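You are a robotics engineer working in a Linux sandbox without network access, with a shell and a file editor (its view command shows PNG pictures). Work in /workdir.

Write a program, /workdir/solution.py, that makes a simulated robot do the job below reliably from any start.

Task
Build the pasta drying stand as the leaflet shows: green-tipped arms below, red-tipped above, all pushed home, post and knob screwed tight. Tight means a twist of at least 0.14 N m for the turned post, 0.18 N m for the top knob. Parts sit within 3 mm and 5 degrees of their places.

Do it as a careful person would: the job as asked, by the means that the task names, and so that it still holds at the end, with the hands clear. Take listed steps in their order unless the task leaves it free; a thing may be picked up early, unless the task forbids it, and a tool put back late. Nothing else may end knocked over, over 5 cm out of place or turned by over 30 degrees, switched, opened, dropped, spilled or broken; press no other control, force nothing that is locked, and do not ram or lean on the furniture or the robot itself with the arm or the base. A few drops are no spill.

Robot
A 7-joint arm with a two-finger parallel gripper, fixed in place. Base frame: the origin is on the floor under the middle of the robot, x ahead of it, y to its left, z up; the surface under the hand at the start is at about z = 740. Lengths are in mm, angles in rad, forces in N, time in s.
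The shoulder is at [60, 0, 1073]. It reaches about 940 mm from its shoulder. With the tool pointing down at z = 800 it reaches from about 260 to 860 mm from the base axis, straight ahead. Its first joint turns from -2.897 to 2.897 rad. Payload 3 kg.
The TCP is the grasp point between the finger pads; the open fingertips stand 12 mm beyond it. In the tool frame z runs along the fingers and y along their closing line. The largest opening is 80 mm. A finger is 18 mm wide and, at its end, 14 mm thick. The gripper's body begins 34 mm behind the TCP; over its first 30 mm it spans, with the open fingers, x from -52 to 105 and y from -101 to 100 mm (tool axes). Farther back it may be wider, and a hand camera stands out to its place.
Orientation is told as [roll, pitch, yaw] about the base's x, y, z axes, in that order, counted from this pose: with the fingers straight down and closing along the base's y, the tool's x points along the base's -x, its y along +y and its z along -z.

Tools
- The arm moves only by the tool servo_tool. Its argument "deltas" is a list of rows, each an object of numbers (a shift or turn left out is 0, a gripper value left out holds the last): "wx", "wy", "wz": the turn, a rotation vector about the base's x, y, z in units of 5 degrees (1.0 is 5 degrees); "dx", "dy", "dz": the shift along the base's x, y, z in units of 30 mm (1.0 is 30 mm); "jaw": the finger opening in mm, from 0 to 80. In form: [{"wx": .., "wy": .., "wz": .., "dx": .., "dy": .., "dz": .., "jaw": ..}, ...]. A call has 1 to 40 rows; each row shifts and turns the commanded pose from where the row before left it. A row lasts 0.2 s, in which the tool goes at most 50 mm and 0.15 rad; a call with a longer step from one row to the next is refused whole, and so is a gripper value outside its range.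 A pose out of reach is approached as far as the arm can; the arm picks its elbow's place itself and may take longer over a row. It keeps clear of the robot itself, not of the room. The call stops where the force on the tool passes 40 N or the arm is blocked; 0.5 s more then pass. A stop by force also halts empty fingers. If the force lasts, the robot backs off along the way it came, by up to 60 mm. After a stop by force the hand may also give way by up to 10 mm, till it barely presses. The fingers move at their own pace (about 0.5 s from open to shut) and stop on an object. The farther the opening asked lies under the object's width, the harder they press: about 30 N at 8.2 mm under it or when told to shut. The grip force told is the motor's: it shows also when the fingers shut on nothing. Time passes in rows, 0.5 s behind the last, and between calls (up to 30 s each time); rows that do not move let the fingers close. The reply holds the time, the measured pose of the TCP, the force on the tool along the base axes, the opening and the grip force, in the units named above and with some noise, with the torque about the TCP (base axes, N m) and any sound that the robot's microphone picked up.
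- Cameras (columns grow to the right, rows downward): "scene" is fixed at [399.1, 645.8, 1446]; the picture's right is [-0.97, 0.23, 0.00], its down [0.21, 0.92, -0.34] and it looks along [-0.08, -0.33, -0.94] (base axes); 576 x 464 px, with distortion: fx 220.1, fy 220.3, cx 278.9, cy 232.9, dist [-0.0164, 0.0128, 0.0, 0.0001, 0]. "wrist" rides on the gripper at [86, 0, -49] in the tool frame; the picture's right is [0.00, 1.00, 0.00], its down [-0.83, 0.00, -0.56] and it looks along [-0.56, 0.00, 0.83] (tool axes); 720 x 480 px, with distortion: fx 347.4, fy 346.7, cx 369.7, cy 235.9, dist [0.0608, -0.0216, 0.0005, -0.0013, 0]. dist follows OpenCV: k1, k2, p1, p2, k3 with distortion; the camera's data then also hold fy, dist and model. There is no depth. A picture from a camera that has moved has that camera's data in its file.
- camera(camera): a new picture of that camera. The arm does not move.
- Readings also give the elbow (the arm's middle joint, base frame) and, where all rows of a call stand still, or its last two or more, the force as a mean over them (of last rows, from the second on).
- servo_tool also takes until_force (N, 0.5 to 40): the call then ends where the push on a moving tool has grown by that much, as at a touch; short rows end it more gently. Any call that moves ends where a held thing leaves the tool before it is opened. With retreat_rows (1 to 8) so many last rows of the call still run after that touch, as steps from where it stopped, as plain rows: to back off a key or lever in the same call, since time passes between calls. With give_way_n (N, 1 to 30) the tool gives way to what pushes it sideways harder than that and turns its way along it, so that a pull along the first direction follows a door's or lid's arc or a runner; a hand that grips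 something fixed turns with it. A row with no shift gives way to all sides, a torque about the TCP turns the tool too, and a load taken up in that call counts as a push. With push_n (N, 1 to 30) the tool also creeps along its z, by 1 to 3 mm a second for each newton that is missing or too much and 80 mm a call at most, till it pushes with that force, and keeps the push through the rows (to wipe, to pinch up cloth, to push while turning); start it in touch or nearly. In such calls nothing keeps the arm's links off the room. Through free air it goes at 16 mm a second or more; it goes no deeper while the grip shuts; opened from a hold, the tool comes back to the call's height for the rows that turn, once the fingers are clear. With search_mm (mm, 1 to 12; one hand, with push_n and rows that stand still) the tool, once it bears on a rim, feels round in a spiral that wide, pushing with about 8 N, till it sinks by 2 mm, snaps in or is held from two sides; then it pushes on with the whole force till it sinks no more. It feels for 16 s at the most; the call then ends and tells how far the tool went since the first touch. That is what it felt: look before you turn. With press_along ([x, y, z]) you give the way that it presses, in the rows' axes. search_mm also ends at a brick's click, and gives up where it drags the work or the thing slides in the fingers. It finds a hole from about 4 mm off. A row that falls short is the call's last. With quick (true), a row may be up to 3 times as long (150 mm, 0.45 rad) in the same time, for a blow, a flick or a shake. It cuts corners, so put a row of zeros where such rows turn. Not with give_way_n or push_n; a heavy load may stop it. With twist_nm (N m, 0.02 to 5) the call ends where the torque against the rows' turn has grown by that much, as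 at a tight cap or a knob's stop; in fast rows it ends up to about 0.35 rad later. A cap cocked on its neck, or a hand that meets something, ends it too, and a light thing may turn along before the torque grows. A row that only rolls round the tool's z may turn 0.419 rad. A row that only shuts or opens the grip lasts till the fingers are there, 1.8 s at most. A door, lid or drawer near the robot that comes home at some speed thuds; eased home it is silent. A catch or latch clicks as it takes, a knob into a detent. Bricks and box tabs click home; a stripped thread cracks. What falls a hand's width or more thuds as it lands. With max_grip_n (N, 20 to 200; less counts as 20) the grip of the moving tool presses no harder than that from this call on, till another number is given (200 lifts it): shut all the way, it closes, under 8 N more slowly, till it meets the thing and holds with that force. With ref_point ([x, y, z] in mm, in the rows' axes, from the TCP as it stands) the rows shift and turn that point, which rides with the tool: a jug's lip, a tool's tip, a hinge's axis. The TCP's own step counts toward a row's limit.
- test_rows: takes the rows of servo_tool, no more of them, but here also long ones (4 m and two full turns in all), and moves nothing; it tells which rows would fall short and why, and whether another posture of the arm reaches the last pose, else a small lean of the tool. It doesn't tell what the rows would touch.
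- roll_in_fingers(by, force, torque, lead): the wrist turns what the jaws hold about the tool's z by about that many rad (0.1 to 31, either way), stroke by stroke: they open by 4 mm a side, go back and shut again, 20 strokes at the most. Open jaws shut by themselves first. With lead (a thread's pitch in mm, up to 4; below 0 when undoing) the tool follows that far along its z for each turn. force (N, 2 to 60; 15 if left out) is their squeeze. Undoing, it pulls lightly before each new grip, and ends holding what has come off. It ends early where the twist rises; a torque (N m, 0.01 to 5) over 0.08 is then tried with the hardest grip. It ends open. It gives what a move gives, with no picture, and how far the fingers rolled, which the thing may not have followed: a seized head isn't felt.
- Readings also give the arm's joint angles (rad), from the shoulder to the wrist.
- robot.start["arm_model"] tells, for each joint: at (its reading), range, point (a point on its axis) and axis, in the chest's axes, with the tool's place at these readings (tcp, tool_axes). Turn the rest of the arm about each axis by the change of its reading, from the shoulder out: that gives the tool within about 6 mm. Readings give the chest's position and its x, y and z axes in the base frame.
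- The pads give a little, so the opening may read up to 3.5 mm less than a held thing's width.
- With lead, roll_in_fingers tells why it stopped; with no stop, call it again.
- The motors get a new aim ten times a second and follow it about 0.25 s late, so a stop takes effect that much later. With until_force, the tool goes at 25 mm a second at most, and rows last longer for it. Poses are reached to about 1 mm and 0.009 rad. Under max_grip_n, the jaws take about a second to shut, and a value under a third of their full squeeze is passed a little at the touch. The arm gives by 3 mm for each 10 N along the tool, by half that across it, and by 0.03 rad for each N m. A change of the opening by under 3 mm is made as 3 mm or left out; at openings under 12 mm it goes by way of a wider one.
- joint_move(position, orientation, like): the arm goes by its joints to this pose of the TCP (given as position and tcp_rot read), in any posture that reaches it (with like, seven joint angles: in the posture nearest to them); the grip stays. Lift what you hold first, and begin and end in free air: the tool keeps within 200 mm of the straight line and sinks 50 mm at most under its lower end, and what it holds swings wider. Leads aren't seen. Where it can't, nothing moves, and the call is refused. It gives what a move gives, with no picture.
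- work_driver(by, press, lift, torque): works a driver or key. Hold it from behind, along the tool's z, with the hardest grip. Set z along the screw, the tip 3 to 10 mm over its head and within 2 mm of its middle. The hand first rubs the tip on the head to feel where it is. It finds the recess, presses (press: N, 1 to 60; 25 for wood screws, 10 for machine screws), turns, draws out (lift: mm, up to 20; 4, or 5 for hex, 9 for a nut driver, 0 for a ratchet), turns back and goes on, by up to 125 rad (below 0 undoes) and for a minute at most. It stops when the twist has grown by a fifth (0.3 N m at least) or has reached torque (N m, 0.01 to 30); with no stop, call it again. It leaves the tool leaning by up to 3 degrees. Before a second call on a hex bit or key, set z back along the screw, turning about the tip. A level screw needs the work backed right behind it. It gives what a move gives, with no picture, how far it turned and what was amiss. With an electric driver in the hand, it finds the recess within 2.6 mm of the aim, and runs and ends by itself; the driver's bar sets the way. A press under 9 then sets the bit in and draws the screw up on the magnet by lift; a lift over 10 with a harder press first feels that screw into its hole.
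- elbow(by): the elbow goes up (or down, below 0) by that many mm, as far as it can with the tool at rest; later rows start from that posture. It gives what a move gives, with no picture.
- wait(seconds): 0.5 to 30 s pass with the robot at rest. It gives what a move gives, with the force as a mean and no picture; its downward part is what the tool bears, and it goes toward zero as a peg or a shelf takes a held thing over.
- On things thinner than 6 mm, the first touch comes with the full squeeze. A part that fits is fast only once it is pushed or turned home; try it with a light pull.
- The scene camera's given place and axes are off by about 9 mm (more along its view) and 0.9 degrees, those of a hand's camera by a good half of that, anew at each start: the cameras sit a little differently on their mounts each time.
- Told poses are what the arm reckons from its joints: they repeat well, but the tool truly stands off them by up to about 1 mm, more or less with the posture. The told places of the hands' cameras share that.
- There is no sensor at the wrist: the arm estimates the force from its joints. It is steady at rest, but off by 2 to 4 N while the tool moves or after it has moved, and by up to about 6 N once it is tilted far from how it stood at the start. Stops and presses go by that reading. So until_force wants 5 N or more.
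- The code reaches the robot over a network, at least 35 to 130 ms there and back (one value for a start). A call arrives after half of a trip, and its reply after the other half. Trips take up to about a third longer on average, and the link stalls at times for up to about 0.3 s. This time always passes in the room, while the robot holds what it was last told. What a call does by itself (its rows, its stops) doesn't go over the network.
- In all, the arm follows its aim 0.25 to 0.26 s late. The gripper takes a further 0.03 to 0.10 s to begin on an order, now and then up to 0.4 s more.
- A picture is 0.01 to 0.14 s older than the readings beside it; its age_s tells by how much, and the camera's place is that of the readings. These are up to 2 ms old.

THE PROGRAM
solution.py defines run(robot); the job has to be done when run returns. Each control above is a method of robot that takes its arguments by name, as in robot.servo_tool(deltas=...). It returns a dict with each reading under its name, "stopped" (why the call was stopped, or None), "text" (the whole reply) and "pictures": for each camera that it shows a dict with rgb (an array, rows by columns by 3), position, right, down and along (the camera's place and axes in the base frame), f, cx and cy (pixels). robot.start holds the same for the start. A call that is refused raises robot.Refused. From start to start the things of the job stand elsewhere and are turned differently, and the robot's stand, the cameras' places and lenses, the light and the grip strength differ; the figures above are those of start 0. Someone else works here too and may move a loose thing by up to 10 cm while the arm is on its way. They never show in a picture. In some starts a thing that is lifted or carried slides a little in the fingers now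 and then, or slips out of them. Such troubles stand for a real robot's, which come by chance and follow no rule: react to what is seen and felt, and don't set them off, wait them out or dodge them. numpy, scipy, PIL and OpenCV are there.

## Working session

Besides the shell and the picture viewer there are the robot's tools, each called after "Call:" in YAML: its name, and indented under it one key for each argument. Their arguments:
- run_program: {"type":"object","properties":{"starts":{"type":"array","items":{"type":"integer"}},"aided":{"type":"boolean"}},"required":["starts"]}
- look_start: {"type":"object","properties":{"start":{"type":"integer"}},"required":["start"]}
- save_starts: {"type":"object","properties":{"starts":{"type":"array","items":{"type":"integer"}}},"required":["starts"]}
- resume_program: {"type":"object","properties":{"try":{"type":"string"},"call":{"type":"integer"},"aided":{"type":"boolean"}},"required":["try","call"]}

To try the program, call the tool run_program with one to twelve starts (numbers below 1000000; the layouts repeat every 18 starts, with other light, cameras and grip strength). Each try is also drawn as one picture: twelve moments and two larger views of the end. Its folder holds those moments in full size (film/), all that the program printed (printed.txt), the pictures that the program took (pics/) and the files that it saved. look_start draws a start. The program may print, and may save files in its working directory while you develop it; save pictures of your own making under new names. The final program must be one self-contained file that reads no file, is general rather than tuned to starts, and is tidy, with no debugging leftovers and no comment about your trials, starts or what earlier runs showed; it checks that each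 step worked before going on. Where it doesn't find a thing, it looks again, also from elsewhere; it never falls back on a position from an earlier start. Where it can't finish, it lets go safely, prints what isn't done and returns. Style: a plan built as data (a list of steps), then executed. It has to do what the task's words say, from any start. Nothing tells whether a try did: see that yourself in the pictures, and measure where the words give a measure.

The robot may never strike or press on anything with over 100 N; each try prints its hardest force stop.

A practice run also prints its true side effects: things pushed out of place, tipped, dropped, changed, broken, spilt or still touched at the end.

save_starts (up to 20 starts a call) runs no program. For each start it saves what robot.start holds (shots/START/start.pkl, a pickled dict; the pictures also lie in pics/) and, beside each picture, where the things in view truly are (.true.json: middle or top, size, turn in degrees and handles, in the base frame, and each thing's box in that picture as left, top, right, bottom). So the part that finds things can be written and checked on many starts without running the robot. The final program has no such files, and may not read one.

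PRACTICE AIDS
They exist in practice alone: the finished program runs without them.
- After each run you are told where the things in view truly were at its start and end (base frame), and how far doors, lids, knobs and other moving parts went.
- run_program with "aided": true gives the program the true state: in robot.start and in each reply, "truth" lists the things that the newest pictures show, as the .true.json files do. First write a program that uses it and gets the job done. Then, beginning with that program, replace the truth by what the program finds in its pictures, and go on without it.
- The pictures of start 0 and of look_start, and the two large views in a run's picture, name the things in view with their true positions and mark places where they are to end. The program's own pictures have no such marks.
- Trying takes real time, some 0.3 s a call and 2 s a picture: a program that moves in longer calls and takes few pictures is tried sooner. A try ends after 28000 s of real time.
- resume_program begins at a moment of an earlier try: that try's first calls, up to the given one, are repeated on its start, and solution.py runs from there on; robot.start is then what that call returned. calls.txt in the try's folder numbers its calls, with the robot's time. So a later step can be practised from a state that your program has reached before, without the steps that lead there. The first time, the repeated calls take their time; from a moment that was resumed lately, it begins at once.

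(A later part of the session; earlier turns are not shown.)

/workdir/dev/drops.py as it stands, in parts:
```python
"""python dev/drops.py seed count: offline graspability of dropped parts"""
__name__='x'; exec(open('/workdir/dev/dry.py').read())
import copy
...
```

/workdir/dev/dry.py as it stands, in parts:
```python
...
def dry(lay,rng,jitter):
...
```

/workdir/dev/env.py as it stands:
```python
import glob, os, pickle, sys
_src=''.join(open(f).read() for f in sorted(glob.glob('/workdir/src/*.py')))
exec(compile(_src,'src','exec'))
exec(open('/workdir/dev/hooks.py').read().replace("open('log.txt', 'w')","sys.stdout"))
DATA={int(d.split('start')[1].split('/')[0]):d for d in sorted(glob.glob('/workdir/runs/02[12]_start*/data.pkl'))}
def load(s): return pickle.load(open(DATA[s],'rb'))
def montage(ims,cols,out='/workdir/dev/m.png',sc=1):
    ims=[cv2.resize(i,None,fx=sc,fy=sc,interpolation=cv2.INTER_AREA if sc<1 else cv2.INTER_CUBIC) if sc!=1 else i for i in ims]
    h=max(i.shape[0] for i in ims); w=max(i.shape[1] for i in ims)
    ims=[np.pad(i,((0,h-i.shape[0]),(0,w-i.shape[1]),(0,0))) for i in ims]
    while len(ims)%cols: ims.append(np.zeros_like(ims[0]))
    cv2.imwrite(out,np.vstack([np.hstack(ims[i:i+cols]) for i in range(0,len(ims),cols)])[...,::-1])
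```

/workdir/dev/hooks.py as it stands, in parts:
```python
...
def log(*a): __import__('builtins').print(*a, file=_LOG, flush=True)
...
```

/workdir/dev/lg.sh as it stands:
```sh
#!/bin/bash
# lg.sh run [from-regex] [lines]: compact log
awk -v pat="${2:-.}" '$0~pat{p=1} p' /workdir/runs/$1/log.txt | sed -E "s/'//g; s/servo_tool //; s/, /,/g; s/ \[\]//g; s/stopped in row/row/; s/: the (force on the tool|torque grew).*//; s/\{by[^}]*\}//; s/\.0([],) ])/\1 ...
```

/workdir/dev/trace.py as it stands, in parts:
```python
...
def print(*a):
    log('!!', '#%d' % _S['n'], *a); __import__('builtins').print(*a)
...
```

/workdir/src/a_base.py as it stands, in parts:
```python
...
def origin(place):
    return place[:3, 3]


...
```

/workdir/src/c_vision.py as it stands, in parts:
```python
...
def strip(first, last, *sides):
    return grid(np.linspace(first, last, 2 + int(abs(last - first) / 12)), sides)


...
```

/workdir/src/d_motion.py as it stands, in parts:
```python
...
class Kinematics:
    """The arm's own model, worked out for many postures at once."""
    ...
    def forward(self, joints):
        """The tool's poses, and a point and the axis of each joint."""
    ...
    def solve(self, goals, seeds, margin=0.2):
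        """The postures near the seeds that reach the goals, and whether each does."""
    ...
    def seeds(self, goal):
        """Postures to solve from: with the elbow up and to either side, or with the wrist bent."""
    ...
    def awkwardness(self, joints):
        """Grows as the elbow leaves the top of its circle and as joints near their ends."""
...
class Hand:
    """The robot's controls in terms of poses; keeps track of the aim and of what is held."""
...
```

Call:
run_program:
  starts: [107,104,111,108,110,113]
  aided: true

```text
start 107: the program ran to its end; ended at 1167 s after 642 calls; force stops 0; side effects: none; picture: runs/039_start107/film.png
truly, at the start (base frame, mm): marble foot middle [288.0, 380.0, 758.0], turned -90.0 degrees; arm hub middle [575.0, 372.0, 768.0], turned -98.0 degrees; long green-tipped arm middle [86.0, 713.0, 764.0], turned -45.0 degrees; long green-tipped arm middle [116.0, 683.0, 764.0], turned -45.0 degrees; long green-tipped arm middle [146.0, 653.0, 764.0], turned -45.0 degrees; long green-tipped arm middle [175.0, 624.0, 764.0], turned -45.0 degrees; short red-tipped arm middle [553.0, 246.0, 764.0], turned -45.0 degrees; short red-tipped arm middle [583.0, 216.0, 764.0], turned -45.0 degrees; short red-tipped arm middle [612.0, 187.0, 764.0], turned -45.0 degrees; short red-tipped arm middle [642.0, 157.0, 764.0], turned -45.0 degrees; turned post middle [-9.0, 748.0, 758.0], turned 76.0 degrees; top knob middle [326.0, 549.0, 757.0], turned -126.0 degrees; leaflet middle [615.0, 645.0, 873.0], turned -53.0 degrees
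truly, at the end (base frame, mm): marble foot middle [287.0, 377.0, 758.0], turned -94.0 degrees; arm hub middle [287.0, 377.0, 935.0], turned -95.0 degrees; long green-tipped arm middle [294.0, 470.0, 921.0], turned -5.0 degrees; long green-tipped arm middle [194.0, 385.0, 920.0], turned 86.0 degrees; long green-tipped arm middle [380.0, 370.0, 920.0], turned -94.0 degrees; long green-tipped arm middle [279.0, 285.0, 920.0], turned 176.0 degrees; short red-tipped arm middle [238.0, 432.0, 943.0], turned 42.0 degrees; short red-tipped arm middle [231.0, 330.0, 943.0], turned 131.0 degrees; short red-tipped arm middle [341.0, 425.0, 943.0], turned -48.0 degrees; short red-tipped arm middle [333.0, 321.0, 943.0], turned 39.0 degrees; turned post middle [287.0, 377.0, 869.0], turned 95.0 degrees; top knob middle [287.0, 377.0, 980.0], turned -118.0 degrees
Setback in 'push red-tipped arm 4 home': the red-tipped arm slipped out of the fingers
The stand is built.

start 104: the program ran to its end; ended at 1316 s after 709 calls; force stops 0; side effects: none; picture: runs/039_start104/film.png
truly, at the start (base frame, mm): marble foot middle [270.0, 331.0, 758.0], turned -144.0 degrees; arm hub middle [513.0, 407.0, 768.0], turned 26.0 degrees; long green-tipped arm middle [51.0, 748.0, 764.0], turned -45.0 degrees; long green-tipped arm middle [80.0, 718.0, 764.0], turned -45.0 degrees; long green-tipped arm middle [110.0, 689.0, 764.0], turned -45.0 degrees; long green-tipped arm middle [140.0, 659.0, 764.0], turned -45.0 degrees; short red-tipped arm middle [518.0, 282.0, 764.0], turned -45.0 degrees; short red-tipped arm middle [547.0, 252.0, 764.0], turned -45.0 degrees; short red-tipped arm middle [577.0, 222.0, 764.0], turned -45.0 degrees; short red-tipped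 arm middle [607.0, 192.0, 764.0], turned -45.0 degrees; turned post middle [436.0, 530.0, 758.0], turned -1.0 degrees; top knob middle [282.0, 601.0, 757.0], turned -110.0 degrees
truly, at the end (base frame, mm): marble foot middle [248.0, 414.0, 758.0], turned -152.0 degrees; arm hub middle [249.0, 414.0, 935.0], turned 35.0 degrees; long green-tipped arm middle [196.0, 490.0, 921.0], turned 34.0 degrees; long green-tipped arm middle [325.0, 466.0, 921.0], turned -55.0 degrees; long green-tipped arm middle [172.0, 361.0, 920.0], turned 125.0 degrees; long green-tipped arm middle [300.0, 337.0, 920.0], turned -146.0 degrees; short red-tipped arm middle [177.0, 427.0, 943.0], turned 80.0 degrees; short red-tipped arm middle [262.0, 485.0, 943.0], turned -10.0 degrees; short red-tipped arm middle [235.0, 342.0, 943.0], turned -10.0 degrees; short red-tipped arm middle [320.0, 401.0, 943.0], turned -100.0 degrees; turned post middle [248.0, 414.0, 869.0], turned 63.0 degrees; top knob middle [248.0, 414.0, 980.0], turned -138.0 degrees
Setback in 'set the knob on the pin': the knob slipped out of the fingers
Setback in 'push red-tipped arm 3 home': the red-tipped arm slipped out of the fingers
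The stand is built.

start 111: the program ran to its end; ended at 1119 s after 553 calls; force stops 0; side effects: none; picture: runs/039_start111/film.png
truly, at the start (base frame, mm): marble foot middle [236.0, 553.0, 758.0], turned -33.0 degrees; arm hub middle [479.0, 428.0, 768.0], turned 169.0 degrees; long green-tipped arm middle [122.0, 819.0, 764.0], turned -45.0 degrees; long green-tipped arm middle [151.0, 789.0, 764.0], turned -45.0 degrees; long green-tipped arm middle [181.0, 759.0, 764.0], turned -45.0 degrees; long green-tipped arm middle [211.0, 730.0, 764.0], turned -45.0 degrees; short red-tipped arm middle [588.0, 352.0, 764.0], turned -45.0 degrees; short red-tipped arm middle [618.0, 322.0, 764.0], turned -45.0 degrees; short red-tipped arm middle [648.0, 293.0, 764.0], turned -45.0 degrees; short red-tipped arm middle [677.0, 263.0, 764.0], turned -45.0 degrees; turned post middle [416.0, 662.0, 758.0], turned -85.0 degrees; top knob middle [364.0, 365.0, 757.0], turned 55.0 degrees
truly, at the end (base frame, mm): marble foot middle [237.0, 537.0, 758.0], turned -36.0 degrees; arm hub middle [237.0, 537.0, 935.0], turned -170.0 degrees; long green-tipped arm middle [221.0, 629.0, 920.0], turned 10.0 degrees; long green-tipped arm middle [146.0, 522.0, 921.0], turned 100.0 degrees; long green-tipped arm middle [328.0, 553.0, 921.0], turned -81.0 degrees; long green-tipped arm middle [251.0, 445.0, 920.0], turned -172.0 degrees; short red-tipped arm middle [178.0, 580.0, 943.0], turned 54.0 degrees; short red-tipped arm middle [196.0, 477.0, 943.0], turned 146.0 degrees; short red-tipped arm middle [278.0, 597.0, 943.0], turned -35.0 degrees; short red-tipped arm middle [297.0, 497.0, 943.0], turned -124.0 degrees; turned post middle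 [237.0, 537.0, 869.0], turned 149.0 degrees; top knob middle [237.0, 537.0, 980.0], turned 63.0 degrees
The stand is built.

start 108: the program ran to its end; ended at 1149 s after 549 calls; force stops 0; side effects: none; picture: runs/039_start108/film.png
truly, at the start (base frame, mm): marble foot middle [301.0, 513.0, 758.0], turned -36.0 degrees; arm hub middle [581.0, 514.0, 768.0], turned -119.0 degrees; long green-tipped arm middle [51.0, 819.0, 764.0], turned -45.0 degrees; long green-tipped arm middle [80.0, 789.0, 764.0], turned -45.0 degrees; long green-tipped arm middle [110.0, 759.0, 764.0], turned -45.0 degrees; long green-tipped arm middle [140.0, 730.0, 764.0], turned -45.0 degrees; short red-tipped arm middle [518.0, 352.0, 764.0], turned -45.0 degrees; short red-tipped arm middle [547.0, 323.0, 764.0], turned -45.0 degrees; short red-tipped arm middle [577.0, 293.0, 764.0], turned -45.0 degrees; short red-tipped arm middle [607.0, 263.0, 764.0], turned -45.0 degrees; turned post middle [117.0, 581.0, 758.0], turned -155.0 degrees; top knob middle [386.0, 687.0, 757.0], turned 18.0 degrees
truly, at the end (base frame, mm): marble foot middle [278.0, 521.0, 758.0], turned -37.0 degrees; arm hub middle [278.0, 521.0, 935.0], turned -85.0 degrees; long green-tipped arm middle [270.0, 613.0, 921.0], turned 5.0 degrees; long green-tipped arm middle [185.0, 512.0, 921.0], turned 96.0 degrees; long green-tipped arm middle [370.0, 530.0, 921.0], turned -85.0 degrees; long green-tipped arm middle [287.0, 429.0, 921.0], turned -174.0 degrees; short red-tipped arm middle [222.0, 567.0, 943.0], turned 50.0 degrees; short red-tipped arm middle [232.0, 465.0, 943.0], turned 140.0 degrees; short red-tipped arm middle [324.0, 577.0, 943.0], turned -39.0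 degrees; short red-tipped arm middle [334.0, 474.0, 943.0], turned -131.0 degrees; turned post middle [278.0, 521.0, 869.0], turned -65.0 degrees; top knob middle [278.0, 521.0, 980.0], turned 22.0 degrees
The stand is built.

start 110: the program ran to its end; ended at 1467 s after 713 calls; force stops 0; side effects: none; picture: runs/039_start110/film.png
truly, at the start (base frame, mm): marble foot middle [470.0, 500.0, 758.0], turned -43.0 degrees; arm hub middle [393.0, 333.0, 768.0], turned 11.0 degrees; long green-tipped arm middle [51.0, 819.0, 764.0], turned -45.0 degrees; long green-tipped arm middle [81.0, 789.0, 764.0], turned -45.0 degrees; long green-tipped arm middle [110.0, 759.0, 764.0], turned -45.0 degrees; long green-tipped arm middle [140.0, 730.0, 764.0], turned -45.0 degrees; short red-tipped arm middle [518.0, 352.0, 764.0], turned -45.0 degrees; short red-tipped arm middle [547.0, 322.0, 764.0], turned -45.0 degrees; short red-tipped arm middle [577.0, 293.0, 764.0], turned -45.0 degrees; short red-tipped arm middle [607.0, 263.0, 764.0], turned -45.0 degrees; turned post middle [280.0, 413.0, 758.0], turned 4.0 degrees; top knob middle [353.0, 601.0, 757.0], turned -153.0 degrees
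truly, at the end (base frame, mm): marble foot middle [296.0, 543.0, 758.0], turned -51.0 degrees; arm hub middle [296.0, 543.0, 935.0], turned 30.0 degrees; long green-tipped arm middle [249.0, 623.0, 920.0], turned 30.0 degrees; long green-tipped arm middle [215.0, 496.0, 918.0], turned 120.0 degrees; long green-tipped arm middle [376.0, 589.0, 920.0], turned -60.0 degrees; long green-tipped arm middle [342.0, 461.0, 920.0], turned -150.0 degrees; short red-tipped arm middle [225.0, 562.0, 943.0], turned 75.0 degrees; short red-tipped arm middle [314.0, 613.0, 943.0], turned -15.0 degrees; short red-tipped arm middle [277.0, 472.0, 943.0], turned 165.0 degrees; short red-tipped arm middle [366.0, 525.0, 943.0], turned -105.0 degrees; turned post middle [296.0, 543.0, 869.0], turned -60.0 degrees; top knob middle [296.0, 543.0, 980.0], turned 167.0 degrees; leaflet middle [564.0, 700.0, 873.0], turned -45.0 degrees
Setback in 'stand the post on the foot's stud': the fingers closed to 9 mm on a thing 28 mm wide
Setback in 'push red-tipped arm 2 home': the arm missed its hole
Setback in 'push red-tipped arm 3 home': the arm missed its hole
Setback in 'push red-tipped arm 4 home': the arm missed its hole
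Setback in 'push red-tipped arm 4 home': the arm missed its hole
The stand is built.

start 113: the program ran to its end; ended at 1117 s after 549 calls; force stops 0; side effects: none; picture: runs/039_start113/film.png
truly, at the start (base frame, mm): marble foot middle [238.0, 551.0, 758.0], turned 163.0 degrees; arm hub middle [272.0, 339.0, 768.0], turned 73.0 degrees; long green-tipped arm middle [-20.0, 819.0, 764.0], turned -45.0 degrees; long green-tipped arm middle [10.0, 789.0, 764.0], turned -45.0 degrees; long green-tipped arm middle [39.0, 759.0, 764.0], turned -45.0 degrees; long green-tipped arm middle [69.0, 730.0, 764.0], turned -45.0 degrees; short red-tipped arm middle [447.0, 352.0, 764.0], turned -45.0 degrees; short red-tipped arm middle [477.0, 323.0, 764.0], turned -45.0 degrees; short red-tipped arm middle [506.0, 293.0, 764.0], turned -45.0 degrees; short red-tipped arm middle [536.0, 263.0, 764.0], turned -45.0 degrees; turned post middle [120.0, 663.0, 758.0], turned 27.0 degrees; top knob middle [438.0, 553.0, 757.0], turned -134.0 degrees
truly, at the end (base frame, mm): marble foot middle [241.0, 559.0, 758.0], turned 169.0 degrees; arm hub middle [241.0, 559.0, 935.0], turned 106.0 degrees; long green-tipped arm middle [217.0, 649.0, 920.0], turned 15.0 degrees; long green-tipped arm middle [152.0, 534.0, 920.0], turned 105.0 degrees; long green-tipped arm middle [330.0, 584.0, 920.0], turned -75.0 degrees; long green-tipped arm middle [268.0, 469.0, 920.0], turned -163.0 degrees; short red-tipped arm middle [179.0, 596.0, 943.0], turned 59.0 degrees; short red-tipped arm middle [276.0, 623.0, 943.0], turned -29.0 degrees; short red-tipped arm middle [206.0, 495.0, 943.0], turned 152.0 degrees; short red-tipped arm middle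 [305.0, 524.0, 943.0], turned -118.0 degrees; turned post middle [241.0, 559.0, 869.0], turned 165.0 degrees; top knob middle [241.0, 559.0, 980.0], turned -157.0 degrees; leaflet middle [495.0, 782.0, 873.0], turned -45.0 degrees
The stand is built.
```

```bash
cd /workdir; cp -r src bak/src_039; W=200 dev/lg.sh 039_start110 'push red-tipped arm 1' 95 | grep -v survey: | grep -v sweep
```

```text
== push red 1 home #404 t 922.6
 hover #408 red-t [-82,-0,0] lean [0,0,-1] open 26 cost 0
 locate #409 red-t {re:0.94,wo:0.95} moved [0.6,1,0] err [-0.7,1.3,0] yaw 0 tilt 90.0/90
 hold #414 {re:0.89,wo:0.98} end [-81.9,0,-0.3] seen [-81.6,-0.1,-0.2] pitch 0 err [0.2,2.2,-0] yaw 0.3 tilt 90.0/90 gap 10.8 45.1
 hold #421 {re:0.89,wo:0.31} end [-81.9,0,-0.3] seen [-82.8,-0.2,5.7] pitch 2.9 err [-0.6,0.5,-0.4] yaw -0 tilt 87.1/86 gap 10.7 44.8
 foot #421 {br:1.0} shift [-0,0.2] err [-1,1,0] tilt 0.0/0 F [4.7,-2.7,0.9]
 hold #425 {re:0.79,wo:0.5} end [-82.8,0,5.7] seen [-82.5,0.3,6] pitch 0 err [-0.3,0.6,-0.7] yaw -0.2 tilt 89.9/90 gap 10.7 45.1
 foot #425 {br:1.0} shift [0.3,-0.3] err [-0.7,0.7,0] tilt 0.0/0 F [0.1,0.1,0.9]
 arm_gap 10.6
 stand 1 {gr:0.62,re:0.72,wo:0.91} [296.1,544.1] err [-0.9,1.1,0] yaw -0.8 tilt 0.0/0
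 gauge #432 {re:1,wo:0.7} gap -1.2 err [0.7,1.1,-1.5] yaw -0.5 tilt 93.1/92 true gap 0.2 z 943 foot -46 post-foot -10 knob-post -130 hub 35.0
== push red 2 home #432 t 982.0
 hover #434 red-t [-82,0,0] lean [0,0,-1] open 26 cost 0
 locate #435 red-t {re:0.94,wo:0.95} moved [0.4,0.8,0] err [-0,1.5,0] yaw 0.1 tilt 90.0/90
 hold #443 {re:0.9,wo:0.96} end [-81.8,-0,0] seen [-81.4,-0.2,0.1] pitch -0 err [0.4,2,-0.4] yaw 0.2 tilt 90.0/90 gap 10.8 45.2
 hold #451 {re:0.85,wo:0.76} end [-81.8,-0,0] seen [-82.5,-0.5,0.1] pitch -0 err [-1,0.1,-0.4] yaw -0 tilt 89.9/88 gap 10.8 45.0
 foot #451 {br:0.82} shift [0.1,0.1] err [-0.7,1.1,0] tilt 0.0/0 F [2.7,-2.6,-1.6]
 hold #460 {re:0.83,wo:0.6} end [-81.8,0,0] seen [-82.7,-0.3,0.7] pitch 0 err [-0.8,0.4,-0.7] yaw -0.5 tilt 89.9/89 gap 10.8 45.3
 foot #460 {br:0.79} shift [-0.7,-3.2] err [-1.4,-1,-3] tilt 0.0/2 F [4.2,6,0.6]
 x arm_gap #460 {br:0.79}
!! #463 Setback in push red 2 home:the arm missed its hole
 stand 3 {gr:0.64,re:0.35,wo:0.71} [297.1,543.3] err [0.1,0.3,0] yaw -0.3 tilt 0.0/0
 inspect [2.4,3.9,3.6] foot -47 post-foot -9 knob-post -131 hub 34.0
 hold #484 {re:0.84,wo:0.77} end [-81.8,0,0] seen [-82.1,0,5] pitch 2.4 err [-1.3,0.4,-1.2] yaw -0.2 tilt 87.7/87 gap 10.7 45.0
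 foot #484 {br:0.83} shift [-0.1,0.2] err [0,1.5,0] tilt 0.0/0 F [3.1,-2.6,-0.7]
 hold #489 {re:0.81,wo:0.7} end [-82.1,0,5] seen [-82.4,-0.1,5.5] pitch 0 err [-0.8,0.6,-1.7] yaw 0 tilt 90.0/90 gap 10.7 44.7
 foot #489 {br:0.79} shift [0.1,0.1] err [0.1,1.5,0] tilt 0.0/0 F [0.6,-1.1,0.5]
 arm_gap 10.7
 stand 1 {gr:0.71,re:0.47,wo:0.78} [298,543.6] err [0,0.6,0] yaw -0.8 tilt 0.0/0
 gauge #496 {re:1,wo:0.81} gap -1.8 err [-0.7,-0.7,-1.8] yaw 0.5 tilt 93.3/92 true gap -0.4 z 943 foot -47 post-foot -10 knob-post -130 hub 34.0
== push red 3 home #496 t 1093.8
 hover #497 red-t [-82,0,0] lean [0,0,-1] open 26 cost 0
 locate #498 red-t {re:0.92,wo:0.95} moved [0.7,1.1,0] err [-0.1,1,0] yaw 0.1 tilt 90.0/90
 hold #504 {re:0.87,wo:1.0} end [-82.3,0,-0.3] seen [-82.1,-0.1,-0.2] pitch -0 err [-0.3,1.8,-0.2] yaw 0.5 tilt 89.9/90 gap 10.8 44.9
 hold #511 {re:0.81,wo:0.69} end [-82.3,0,-0.3] seen [-83.3,-0.4,1] pitch 0 err [-0.5,1.2,0.5] yaw 0.1 tilt 90.0/89 gap 10.8 45.0
 foot #511 {br:1.0} shift [-0.4,0.1] err [-0.4,0.7,0] tilt 0.0/0 F [2.5,-2.7,0.5]
 hold #515 {re:0.86,wo:0.58} end [-82.3,0,-0.3] seen [-82.8,0.3,1.3] pitch -0 err [-0.4,1.1,-0.4] yaw 0.5 tilt 90.2/90 gap 10.8 44.9
 foot #515 {br:0.8} shift [0.5,3.7] err [0.1,3.4,-3] tilt 0.0/2 F [-1.3,-7.3,1.4]
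 x arm_gap #515 {br:0.8}
!! #518 Setback in push red 3 home:the arm missed its hole
 stand 3 {gr:0.65,re:0.26,wo:0.7} [297.1,543.9] err [-0.9,0.9,0] yaw -0.4 tilt 0.0/0
 inspect [2.5,3.8,3.6] foot -48 post-foot -9 knob-post -131 hub 33.0
 hold #537 {re:0.78,wo:0.75} end [-82.3,0,-0.3] seen [-83.2,-0.2,2.2] pitch -0 err [-0,1.1,-0.3] yaw -0.4 tilt 90.0/89 gap 10.6 44.7
 foot #537 {br:1.0} shift [-0.2,0] err [-1.1,1,0] tilt 0.0/0 F [0.1,-1.9,0.6]
 hold #541 {re:0.82,wo:0.69} end [-82.3,0,2.2] seen [-83.1,0.1,2.5] pitch 0 err [-0.4,1.1,-0.4] yaw -0.2 tilt 90.1/90 gap 10.6 44.3
 foot #541 {br:1.0} shift [0.1,-0.1] err [-0.9,0.9,0] tilt 0.0/0 F [2.6,-0.4,0.9]
 arm_gap 9.3
 stand 1 {gr:0.28,re:0.72,wo:0.82} [297.1,544.1] err [-0.9,1.1,0] yaw -0.1 tilt 0.0/0
 gauge #547 {re:1.0} gap -1.5 err [-0.8,2.3,-1.7] yaw 0 tilt 93.3/92 true gap -0.4 z 943 foot -48 post-foot -9 knob-post -131 hub 33.0
== push red 4 home #547 t 1189.1
 hover #548 red-t [-82,0,0] lean [0,0,-1] open 26 cost 0
 locate #549 red-t {re:0.91,wo:0.95} moved [0.7,0.9,0] err [-0.4,1.3,0] yaw 0.1 tilt 90.0/90
 hold #557 {re:0.79,wo:0.98} end [-82.1,0,0.4] seen [-81.6,-0.1,0.4] pitch -0 err [-0.3,2.1,-0.1] yaw 0.2 tilt 89.9/90 gap 10.8 45.0
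 hold #564 {re:0.79,wo:0.62} end [-82.1,0,0.4] seen [-82.5,0.1,1.2] pitch 0 err [-0.1,0.5,-0.7] yaw 0.3 tilt 90.0/90 gap 10.8 45.6
 foot #564 {br:0.97} shift [0.3,-0.6] err [-0.7,0.6,0] tilt 0.0/0 F [1.4,-2.2,0.4]
 hold #572 {re:0.82,wo:0.9} end [-82.1,0,0.4] seen [-83,-0,2.3] pitch -0 err [-1.2,1.2,0.3] yaw -0.1 tilt 89.8/89 gap 10.6 44.6
 foot #572 {br:0.91} shift [-3.1,0.7] err [-2.7,1.3,-2] tilt 0.0/2 F [6.1,-3.4,0.9]
 x arm_gap #572 {br:0.91}
!! #575 Setback in push red 4 home:the arm missed its hole
 stand 3 {gr:0.65,re:0.18,wo:0.65} [296.5,543.6] err [-0.5,0.6,0] yaw -0.9 tilt 0.0/0
 inspect [2.3,2,3.9] foot -48 post-foot -10 knob-post -130 hub 33.0
 hold #592 {re:0.82,wo:0.89} end [-82.1,0,0.4] seen [-82.7,-0.2,2.2] pitch -0 err [-0.7,0.7,-0.4] yaw 0.4 tilt 90.2/89 gap 10.6 44.6
 foot #592 {br:0.96} shift [0.2,-0.4] err [-0.3,0.2,0] tilt 0.0/0 F [2.6,-1.3,0.2]
 hold #596 {re:0.82,wo:0.94} end [-82.1,0,0.4] seen [-82.3,0.1,2.6] pitch -0 err [-0.4,1.1,-0.8] yaw 0.3 tilt 90.0/90 gap 10.6 44.7
 foot #596 {br:0.92} shift [-3,-0.3] err [-2.3,0.9,-2] tilt 0.0/2 F [7.9,-5.1,0.6]
 x arm_gap #596 {br:0.92}
!! #599 Setback in push red 4 home:the arm missed its hole
 #604 {until_force:8} p [618.9,276.6,765.7] F [0.3,-4.4,0.8] T [0.38,-0.12,-0.17] gap 10.6 row 6
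 laid #606 [606.9,264.4,763.4]
 stand 3 {gr:0.64,re:0.53,wo:0.82} [295.9,542.5] err [-0.1,0.5,0] yaw -0.6 tilt 0.0/0
 inspect [2.1,1.4,3.5] foot -49 post-foot -10 knob-post -130 hub 32.0
 hover #622 red-t [-82,0,0] lean [0,0,-1] open 26 cost 0
 locate #623 red-t {re:0.9,wo:0.96} moved [0.5,0.8,0] err [-0.2,1,0] yaw 0.4 tilt 90.0/90
 hold #628 {re:0.75,wo:0.97} end [-82,-0,-0.2] seen [-81.7,-0.2,0.1] pitch 0 err [-0.2,1.6,-0.4] yaw -0.3 tilt 90.0/90 gap 10.8 45.1
 hold #635 {re:0.83,wo:0.78} end [-82,-0,-0.2] seen [-82.5,0,0.9] pitch 0 err [-0.3,0.9,-1.1] yaw -0.2 tilt 90.0/90 gap 10.8 44.9
 foot #635 {br:0.97} shift [0.3,0] err [0.2,0.6,0] tilt 0.0/0 F [0.4,-2.9,0.1]
 hold #639 {re:0.79,wo:0.78} end [-82,0,-0.2] seen [-82.4,0.1,0.9] pitch -0 err [-0.4,1,-0.8] yaw 0.7 tilt 90.0/90 gap 10.8 45.0
 foot #639 {br:0.98} shift [-0.1,-0.2] err [0,0.3,0] tilt 0.0/0 F [2.9,-1.9,0.4]
 arm_gap 10.9
 stand 1 {gr:0.71,re:0.21,wo:0.73} [296.5,542.3] err [0.5,0.3,0] yaw -0.6 tilt 0.0/0
 gauge #646 {re:0.99} gap -2.1 err [-1.5,0.4,-1.9] yaw 0.1 tilt 93.4/92 true gap -0.2 z 943 foot -49 post-foot -10 knob-post -130 hub 32.0
== check that the post and the knob are still tight #646 t 1364.2
 foot #648 {br:0.95} shift [-0,0.2] err [0.5,0.4,0] tilt 0.0/0 F [0.9,-1.8,0.7]
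 twist #664 0.31
 twist #674 0.31
 stand 3 {gr:0.57,re:0.54,wo:0.82} [295.1,543.3] err [-0.9,0.3,0] yaw 0 tilt 0.0/0
 inspect [2,1.6,1.9] foot -51 post-foot -9 knob-post -133 hub 30.0
```

```bash
cd /workdir && for r in runs/03[5-9]_*; do python3 - "$r" <<'EOF'
import sys,re
L=open(sys.argv[1]+'/log.txt').read().split('\n'); step=''; out={'g':[],'r':[]}
for i,l in enumerate(L):
    if l.startswith('=='): step=l
    if 'tipped' in step and l.strip().startswith('hold') and i+2<len(L) and L[i+1].strip().startswith('foot') and L[i+2].strip().startswith('hold'):
        m=re.search(r'pitch (\S+).*tilt (\S+)/(\d+)',l)
        miss='!' if any('arm_gap' in x and ' x ' in x for x in L[i+3:i+6]) else ''
        if m: out['g' if 'green' in step else 'r'].append('%s%s%s'%(m[3],'' if abs(float(m[1]))<.1 else '(%s)'%m[2],miss))
print(sys.argv[1][5:],'G',' '.join(out['g']),'| R',' '.join(out['r']))
EOF
done; grep -h "^!!" runs/03[569]_*/log.txt | sed -E "s/.*': //; s/[0-9]+/N/g" | sort | uniq -c | sort -rn | cut -c1-140 | head -20
```

```text
035_start0 G 90 90 90 90 | R 
035_start10 G 90 90 90 90 | R 90 90 90 90
035_start2 G 90 90 90 90 | R 90 90 90 90
035_start6 G 90 90 90 90 | R 87(87.8) 90 88! 85(86.0) 90
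036_start12 G 90 90 90 | R 
036_start13 G 90 90 90 90 | R 90 90 90 90
036_start14 G 90 89 90 | R 
036_start15 G 90 90 90 90 | R 87(88.0) 90 90 90
036_start16 G 90 90 90 90 | R 90 89 90 90
036_start17 G 90 90 90 90 | R 
036_start4 G 90 90 90 90 | R 
036_start8 G 90 90 90 90 | R 90 87(87.8) 90 90
037_start1 G 90 90 90 90 | R 90 90 90 90
037_start12 G 90 90 89 90 | R 89 87(87.2) 90 90
037_start17 G 90 90 90 | R 
037_start4 G  | R 
038_start14 G 90 90 89 | R 
038_start3 G  | R 
038_start7 G 90 90 90 90 | R 90 90 90 90
038_start9 G 90 90 90 90 | R 90 90 90 90
039_start104 G 90 90 90 90 | R 90 82(82.3) 90 90
039_start107 G 90 90 90 90 | R 90 90 90 90
039_start108 G 90 90 90 90 | R 90 90 90 90
039_start110 G 90 90 90 90 | R 86(87.1) 88! 87(87.7) 89! 89 90! 89! 90
039_start111 G 90 90 90 90 | R 90 90 90 90
039_start113 G 90 90 90 90 | R 90 90 90 90
     28 the place is out of reach
     13 !! #N The stand is built.
      5 the arm missed its hole
      3 the hub did not find its place
      2 the red-tipped arm slipped out of the fingers
      2 !! #N Not done: push red-tipped arm N home; push red-tipped arm N home; push red-tipped arm N home; push red-tipped arm N home; chec
      2 !! #N Not done: push green-tipped arm N home; push red-tipped arm N home; push red-tipped arm N home; push red-tipped arm N home; pu
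      1 there is no free way for the arm
      1 the post is not where it was
      1 the knob slipped out of the fingers
      1 the hub slipped out of the fingers
      1 the hub is not where it was
      1 the fingers closed to N mm on a thing N mm wide
```

```bash
cd /workdir && cat dev/dl.sh; W=190 dev/lg.sh 039_start104 'set the knob on' 16 | grep -v "sweep" | cut -c1-190; echo; W=190 dev/lg.sh 039_start104 'push red-tipped arm 3' 18 | grep -v "sweep"| cut -c1-190; echo; W=190 dev/lg.sh 039_start107 'push red-tipped arm 4' 18 | grep -v "sweep"| cut -c1-190; grep -c REFUSED runs/039*/log.txt
```

```text
#!/bin/bash
# dl.sh run: setbacks other than deliberate, with context
for d in /workdir/runs/$1_start*; do echo "-- $(basename $d) drops $(grep -c DROP $d/log.txt)"; /workdir/dev/lg.sh $(basename $d) . 5000 | grep -v "survey:\|sweep\|inspect\| stand [13]\|on purpose" | grep -B${2:-3} '^!! #[0-9]* Setback' | sed -E 's/ tilt/ t/; s/F \[.*gap/gap/; s/Setback in [^:]*://' | cut -c1-130 | head -${3:-24}; done
== set the knob on the pin #157 t 329.3
 hover #158 knob [0,0,20] lean [0,0,-1] open 55 cost 0
 locate #159 knob {wo:0.9} moved [0.1,-0.3,0] err [0.3,0.5,0] tilt 0.0/0
 #170 {} p [282.5,600,1051.1] F [-0.2,0.7,-0.8] T [0.1,-0.1,0.05] gap 0 row 6:the held thing left th [heard:thud]
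!! #170 Setback in set the knob on the pin:the knob slipped out of the fingers
 stand 3 {br:1,da:0.85,wo:0.98,st:0.7} [271.4,331.4] err [0.4,0.4,0] yaw -0.1 tilt 0.0/0
 inspect [3.8,2.9,3.8] foot -145 post-foot -145 knob-post 170 hub 42.0
 examine #192 knob {wo:1.0} [285.4,606.6,757] err [0.4,0.6,0] tilt 0.0/0
 survey:foot [0.4,0.4,0]; gree [0.1,-0.1,0] yaw 0.0; gree [-0.2,-0.4,0] yaw -0.0; gree [0.3,-0.6,0] yaw -0.0; gree [0.4,-0.1,0] yaw -0.2; red- [-0.4,0.4,0] yaw 0.1; red- [-0.7,-0.3,0] yaw -0
 hover #193 knob [-0,0,20] lean [0,0,-1] open 55 cost 0
 locate #194 knob {wo:0.93} moved [-0.2,-0.4,0] err [0.2,0.2,0] tilt 0.0/0
 hold #209 {wo:0.76} end [-0.3,-0,20.1] seen [-0.1,0.3,20.9] pitch 0 err [0.5,0.1,-0.8] tilt 0.1/0 gap 31 28.0
 foot #209 {br:0.99} shift [0.2,-0.1] err [0.6,0.3,0] tilt 0.0/0 F [1.2,0.1,0.3]
 #215 {until_force:6} p [271.4,330.7,991] F [0.7,0.9,0.6] T [-0.06,0.16,0.11] gap 30.8 row 4
 stand 3 {br:1,wo:0.86,da:0.87} [271.6,331.3] err [0.6,0.3,0] yaw -0.2 tilt 0.0/0

== push red 3 home #539 t 1057.7
 hover #540 red-t [-82,-0,0] lean [0,0,-1] open 26 cost 0
 locate #541 red-t {wo:0.95,re:0.93} moved [0.7,0.1,0] err [0.5,0.2,0] yaw -0.1 tilt 90.0/90
 hold #548 {wo:1,re:0.96} end [-81.9,-0,0.2] seen [-81.9,0.2,0.6] pitch -0 err [0.9,0.1,-0.4] yaw -0.2 tilt 89.9/90 gap 11 27.6
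 #552 joint_move {} p [573.6,244.1,1058.1] F [-1.3,0.4,0.4] T [0.01,-0.21,-0.01] gap 0 the held thing left the tool; the comman [heard:thud]
!! #552 Setback in push red 3 home:the red-tipped arm slipped out of the fingers
 stand 3 {wo:0.84,re:0.42,gr:0.57} [250.5,414] err [0.5,-0,0] yaw -0.9 tilt 0.0/0
 inspect [2.1,2.9,4.1] foot -150 post-foot -146 knob-post 160 hub 37.0
 examine #573 red-t {wo:0.83,re:0.91} [507.7,110,746] err [-0.3,-0,0] yaw 0.4 tilt 90.0/90
 survey:foot [0.5,-0,0]; red- [0.2,0.5,0] yaw -0.2; red- [-0.3,-0,0] yaw 0.4 leaflet [544,603,740] 48 true [607,672,873]
 hover #574 red-t [-82,-0,7] lean [0,0,-1] open 26 cost 15
 locate #575 red-t {wo:0.96,re:0.93} moved [0.4,-0.2,0] err [0.1,-0.2,0] yaw 0.4 tilt 90.0/90
 hold #582 {wo:0.95,re:0.35} end [-81.8,0,6.9] seen [-80.3,0.4,5.9] pitch 0 err [2.1,1,0.6] yaw -0.5 tilt 89.8/90 gap 10.8 28.3
 hold #589 {wo:0.96,re:0.96} end [-81.8,0,6.9] seen [-81.8,0.4,6.9] pitch 0 err [-0.2,0.2,-0.4] yaw 0.3 tilt 90.0/90 gap 10.8 27.3
 foot #589 {br:0.98} shift [-0.1,0.1] err [0.4,0.1,0] tilt 0.0/0 F [-0.1,-0.7,-1]
 hold #593 {wo:0.96,re:0.96} end [-81.8,0,6.9] seen [-81.8,0.2,6.9] pitch -0 err [-0.3,0.3,0.2] yaw 0 tilt 90.0/90 gap 11 27.8
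 foot #593 {br:0.99} shift [-0.1,-0.1] err [0.2,-0,0] tilt 0.0/0 F [-1.5,0.9,-1.7]

== push red 4 home #512 t 967.6
 hover #514 red-t [-82,0,0] lean [0,0,-1] open 26 cost 0
 locate #515 red-t {wo:0.95,re:0.98} moved [0.1,0.2,0] err [-0.1,0.3,0] yaw 0 tilt 90.0/90
 hold #521 {wo:1,re:0.99} end [-81.7,0,0] seen [-81.1,0.1,-0.2] pitch -0 err [0.7,1,-0.1] yaw -0.1 tilt 89.9/90 gap 11 29.0
 #525 joint_move {} p [521.6,253.9,1016.8] F [-0.6,-0.5,0.6] T [0.14,-0.18,-0.06] gap 0 the held thing left the tool; the comman [heard:thud]
!! #525 Setback in push red 4 home:the red-tipped arm slipped out of the fingers
 stand 3 {wo:0.82,re:0.41,gr:0.72} [287.4,376] err [0.4,-1,0] yaw 0.2 tilt 0.0/0
 inspect [2.5,2,4.1] foot -93 post-foot -170 knob-post 148 hub -93.0
 examine #544 red-t {wo:0.92,re:0.96} [571.4,266,764.1] err [-0.6,0,-0.9] yaw -6.8 tilt 77.6/77
 survey:foot [0.4,0,0]; red- [-0.6,0,-0.9] yaw -6.8 leaflet [540,587,740] 37 true [615,645,873]
 hover #545 red-t [-102,-0,0] lean [0.19,0.09,-0.98] open 26 cost 5
 locate #546 red-t {wo:0.93,re:0.99} moved [0.1,0.3,0] err [-0.4,0.3,-0.9] yaw -6.7 tilt 77.6/77
 hold #556 {re:0.74} end [-100.8,-0,-0.2] seen [-100.3,-0.2,-1.2] pitch 0 err [1.5,0.6,0.1] yaw -5.9 tilt 77.5/78 gap 10.8 28.9
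 hold #563 {re:0.8} end [-100.8,-0,-0.2] seen [-100.2,-0.2,-1.3] pitch -0 err [0.2,-1.2,-0.8] yaw 0.1 tilt 89.8/90 gap 10.8 29.1
 foot #563 {br:1.0} shift [-0.2,-0.2] err [0.2,-0.2,0] tilt 0.0/0 F [0.3,-2.3,1]
 hold #570 {re:0.79} end [-100.8,0,-0.2] seen [-101.1,-0.4,-1.5] pitch -0 err [-0.2,0.4,-0.1] yaw -0.2 tilt 89.7/89 gap 10.7 28.6
 foot #570 {br:0.99} shift [0.4,0.3] err [0.5,0.1,0] tilt 0.0/0 F [-1.5,-2.4,-0.8]
runs/039_start104/log.txt:35
runs/039_start107/log.txt:37
runs/039_start108/log.txt:0
runs/039_start110/log.txt:0
runs/039_start111/log.txt:0
runs/039_start113/log.txt:0
```

```bash
cd /workdir && grep REFUSED runs/039_start104/log.txt | sed -n '1,4p;12p;20p;35p' | cut -c1-400; grep -n -v REFUSED runs/039_start104/log.txt | wc -l; grep -n -B1 REFUSED runs/039_start104/log.txt | grep -v REFUSED | cut -c1-120; grep -n -B1 REFUSED runs/039_start107/log.txt | grep -v REFUSED | cut -c1-120;  grep REFUSED runs/039_start107/log.txt | sed -n '1,2p;12p' | cut -c1-400
```

```text
   REFUSED #362 joint_move it found no way there; nothing moved [0.73, -0.34, 0.43, 1.76, 0.39, 1.58, -1.23] [-0.05, -1.05, 0.89, 2.25, 0.75, 1.68, -0.07] [164.0, 386.0, 1170.0]
   REFUSED #363 joint_move it found no way there; nothing moved [0.73, -0.34, 0.43, 1.76, 0.39, 1.58, -1.23] [0.33, -0.69, 0.67, 2.01, 0.57, 1.63, -0.65] [126.0, 418.0, 1286.0]
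   REFUSED #365 joint_move it found no way there; nothing moved [0.55, -0.51, 0.53, 1.88, 0.47, 1.61, -0.93] [0.33, -0.69, 0.67, 2.01, 0.57, 1.63, -0.65] [126.0, 418.0, 1286.0]
   REFUSED #366 joint_move it found no way there; nothing moved [0.55, -0.51, 0.53, 1.88, 0.47, 1.61, -0.93] [0.43, -0.6, 0.61, 1.94, 0.53, 1.62, -0.8] [128.0, 427.0, 1305.0]
   REFUSED #378 joint_move it found no way there; nothing moved [0.49, -0.63, 0.59, 2.02, 0.49, 1.58, -0.58] [0.24, -0.78, 0.72, 2.07, 0.62, 1.64, -0.51] [128.0, 411.0, 1262.0]
   REFUSED #390 joint_move it found no way there; nothing moved [0.45, -0.7, 0.64, 2.16, 0.47, 1.52, -0.18] [0.08, -0.93, 0.82, 2.17, 0.69, 1.66, -0.27] [142.0, 399.0, 1213.0]
   REFUSED #693 joint_move it found no way there; nothing moved [-0.15, -0.48, 1.33, 2.13, 0.51, 1.18, 1.8] [-0.19, -0.53, 1.36, 2.13, 0.56, 1.19, 1.88] [187.0, 505.0, 1070.0]
197
89-   hold #357 {'wo': 0.94, 'gr': 0.98} end [-85.9, 0.0, 0.8] seen [-85.6, 0.4, 0.1] pitch 0.0 err [-0.3, 0.7, -0.4] ya
--
209-   gauge #674 {'wo': 0.98, 'gr': 1.0} gap -1.1 err [-0.1, 0.1, -1.4] yaw -0.5 tilt 90.9/90 true gap -0.9 z 921.0 foo
114-   arm_gap 10.8
--
126-   hold #417 {'wo': 0.7, 're': 0.99} end [-82.3, 0.0, -0.3] seen [-81.5, 0.1, -0.4] pitch 0.0 err [0.2, 1.4, 0.0] ya
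   REFUSED #395 joint_move it found no way there; nothing moved [-0.24, 0.21, 1.57, 2.18, -0.16, 1.42, -0.92] [-0.06, -0.59, 1.12, 2.18, 0.55, 1.29, 1.65] [214.0, 458.0, 1110.0]
   REFUSED #397 joint_move it found no way there; nothing moved [-0.16, -0.2, 1.35, 2.18, 0.2, 1.36, 0.36] [-0.06, -0.59, 1.12, 2.18, 0.55, 1.29, 1.65] [214.0, 458.0, 1110.0]
   REFUSED #428 joint_move it found no way there; nothing moved [-0.3, -0.55, 0.99, 2.29, 0.38, 1.35, -1.77] [-0.35, -0.65, 1.03, 2.31, 0.47, 1.38, -1.71] [343.0, 310.0, 1083.0]
```

```bash
cd /workdir && cat > /tmp/r.py <<'EOF'
exec(open('/workdir/dev/vw.py').read())
import ast
st=pickle.load(open('shots/14/start.pkl','rb')); k=Kinematics(st)
for run in ('039_start104','039_start107'):
    seen=[]
    for l in open(f'runs/{run}/log.txt'):
        if 'REFUSED' in l:
            a,b,p=[ast.literal_eval(x) for x in re.findall(r'\[[^\]]*\]',l)]
            if any(np.abs(np.array(b)-s).max()<0.25 for s in seen): continue
            seen.append(np.array(b))
            T,P,A=k.forward(np.array([a,b]))
            print(run[-3:],l.split()[1],'elbow',P[0,3].round(),'->',P[1,3].round(),'wrist',P[1,4].round(),'tcp',p,'z',T[1,:3,2].round(1), b)
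EOF
python3 /tmp/r.py
```

```text
104 #362 elbow [  11.    2. 1396.] -> [-185.   76. 1275.] wrist [  92.  335. 1379.] tcp [164.0, 386.0, 1170.0] z [ 0.  0. -1.] [-0.05, -1.05, 0.89, 2.25, 0.75, 1.68, -0.07]
104 #363 elbow [  11.    2. 1396.] -> [-100.   -1. 1358.] wrist [  95.  318. 1481.] tcp [126.0, 418.0, 1286.0] z [-0.1  0.1 -1. ] [0.33, -0.69, 0.67, 2.01, 0.57, 1.63, -0.65]
104 #377 elbow [ -77.  -21. 1369.] -> [-150.   29. 1322.] wrist [  83.  324. 1436.] tcp [135.0, 404.0, 1234.0] z [-0.   0.1 -1. ] [0.14, -0.87, 0.78, 2.13, 0.66, 1.66, -0.36]
104 #675 elbow [ 104.   77. 1387.] -> [ -67.  107. 1354.] wrist [ 133.  436. 1278.] tcp [187.0, 505.0, 1070.0] z [ 0.  0. -1.] [-0.19, -0.53, 1.36, 2.13, 0.56, 1.19, 1.88]
104 #682 elbow [ -48.   78. 1371.] -> [ -60.   94. 1362.] wrist [ 138.  427. 1295.] tcp [190.0, 504.0, 1090.0] z [ 0.  0. -1.] [-0.12, -0.5, 1.28, 2.13, 0.53, 1.19, 1.63]
107 #395 elbow [ 144.   64. 1382.] -> [ -81.   83. 1356.] wrist [ 154.  395. 1317.] tcp [214.0, 458.0, 1110.0] z [-0.  0. -1.] [-0.06, -0.59, 1.12, 2.18, 0.55, 1.29, 1.65]
107 #421 elbow [ 202.  -22. 1366.] -> [-217.  126. 1192.] wrist [ 129.  300. 1257.] tcp [210.0, 327.0, 1050.0] z [-0. -0. -1.] [-0.19, -1.32, 1.04, 2.58, 0.99, 1.63, -0.44]
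107 #424 elbow [ -28.  101. 1371.] -> [-142.  132. 1294.] wrist [ 207.  313. 1287.] tcp [277.0, 319.0, 1071.0] z [-0.1 -0.1 -1. ] [-0.28, -0.94, 1.03, 2.42, 0.69, 1.49, -1.17]
107 #425 elbow [ -28.  101. 1371.] -> [ -95.  126. 1331.] wrist [ 249.  311. 1296.] tcp [317.0, 314.0, 1080.0] z [-0.1 -0.1 -1. ] [-0.32, -0.76, 1.03, 2.35, 0.55, 1.42, -1.52]
107 #447 elbow [ -95.   63. 1354.] -> [-186.  131. 1243.] wrist [ 161.  311. 1271.] tcp [238.0, 324.0, 1060.0] z [-0.  -0.1 -1. ] [-0.23, -1.14, 1.04, 2.5, 0.85, 1.56, -0.78]
```

View /workdir/runs/039_start104/film.png

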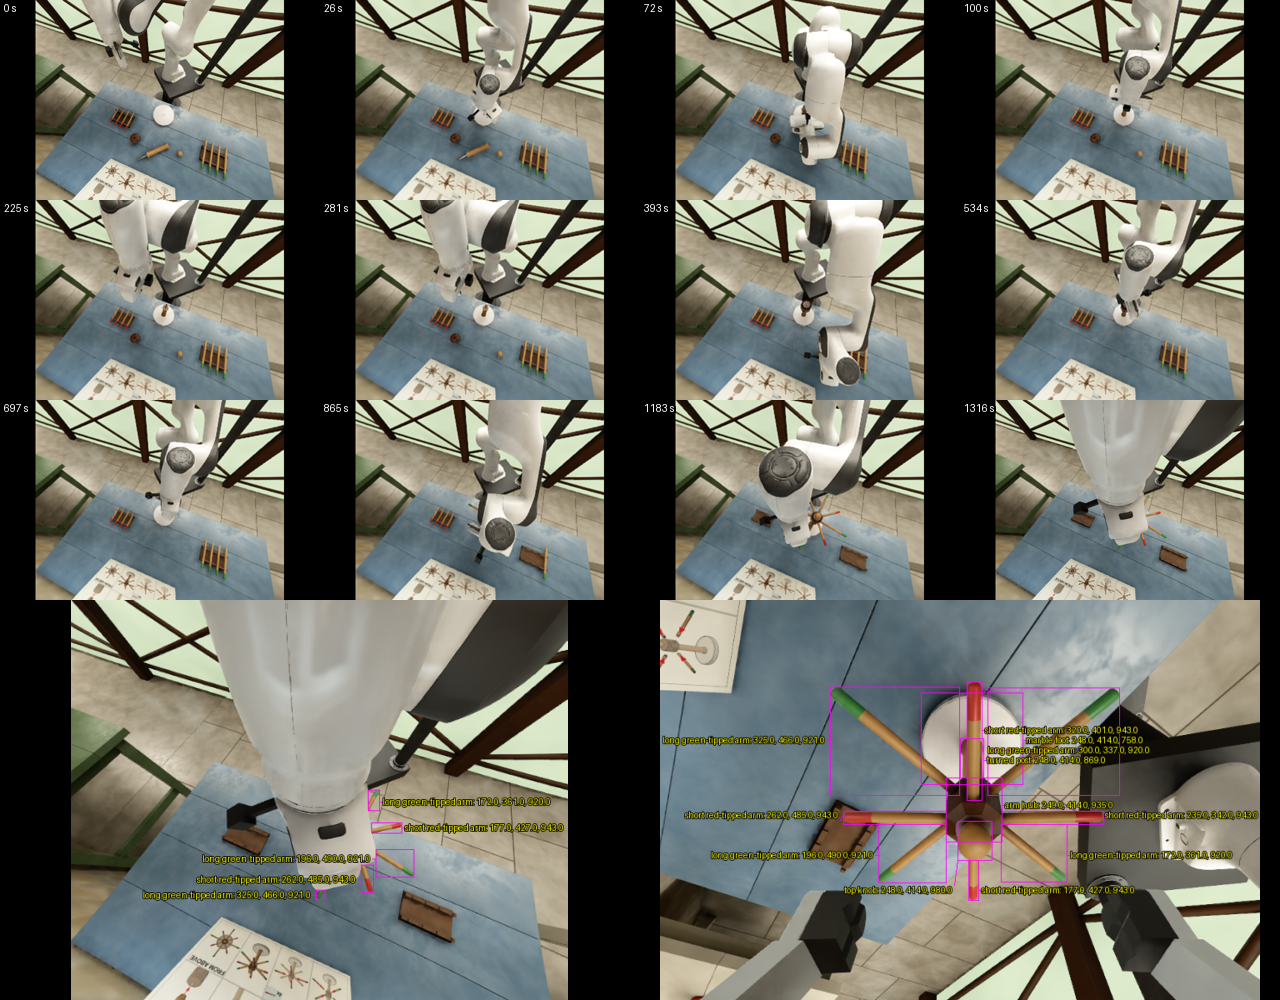

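```bash
cd /workdir && cat > /tmp/d3.py <<'EOF'
src=open('/workdir/dev/dry.py').read()
i=src.rindex('\n', 0, src.index('sys.argv')) if 'sys.argv' in src else len(src)
exec(src[:i])
_ch=Hand.choose
def ch(s,options,obstacles,room=20.0):
    idx,q=_ch(s,options,obstacles,room)
    k=s.kinematics; e=k.forward(q[None])[1][0,3]
    if e[0]<-30:
        g=options[idx][1][-1]; sd=np.array(k.seeds(g)); J,ok=k.solve([g]*len(sd),sd)
        print(' ',s.robot.step[:26],traceback.extract_stack()[-3].name,'elbow',e.round(),q.round(2),'tcp',origin(g).round())
        if VERB:
            for j,o in zip(J,ok): print('      ',o,j.round(2),k.awkwardness(j[None]).round(1),k.forward(j[None])[1][0,3].round())
    return idx,q
Hand.choose=ch
VERB=len(sys.argv)>2
dry(int(sys.argv[1]),np.random.default_rng(0),0)
EOF
tail -12 dev/dry.py; timeout 100 python3 /tmp/d3.py 17 v 2>&1 | head -50
```

```text
    for step in PLAN:
        r.step=step.name
        for attempt in range(3):
            try:
                if attempt: survey()
                step.action(job,*step.arguments); break
            except Setback as e: r.notes.append('%s: %s (%s)'%(step.name[:26],e,'>'.join(f.name for f in traceback.extract_tb(e.__traceback__)[1:-1])))
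        else: r.notes.append('FAILED'); break
    print(lay,'%.0fs'%(time.time()-t0),'moved %.0f'%norm(origin(sc.stand)-origin(foot.place)),'; '.join(dict.fromkeys(r.notes)),flush=True)
if __name__=='__main__':
    seed=int(sys.argv[1])
    for lay in [int(a) for a in sys.argv[2:]] or range(18): dry(lay,np.random.default_rng(seed*100+lay),seed)
Traceback (most recent call last):
  File "/tmp/d3.py", line 3, in <module>
    exec(src[:i])
    ~~~~^^^^^^^^^
  File "<string>", line 77
    if __name__=='__main__':
                            ^
IndentationError: expected an indented block after 'if' statement on line 77
```

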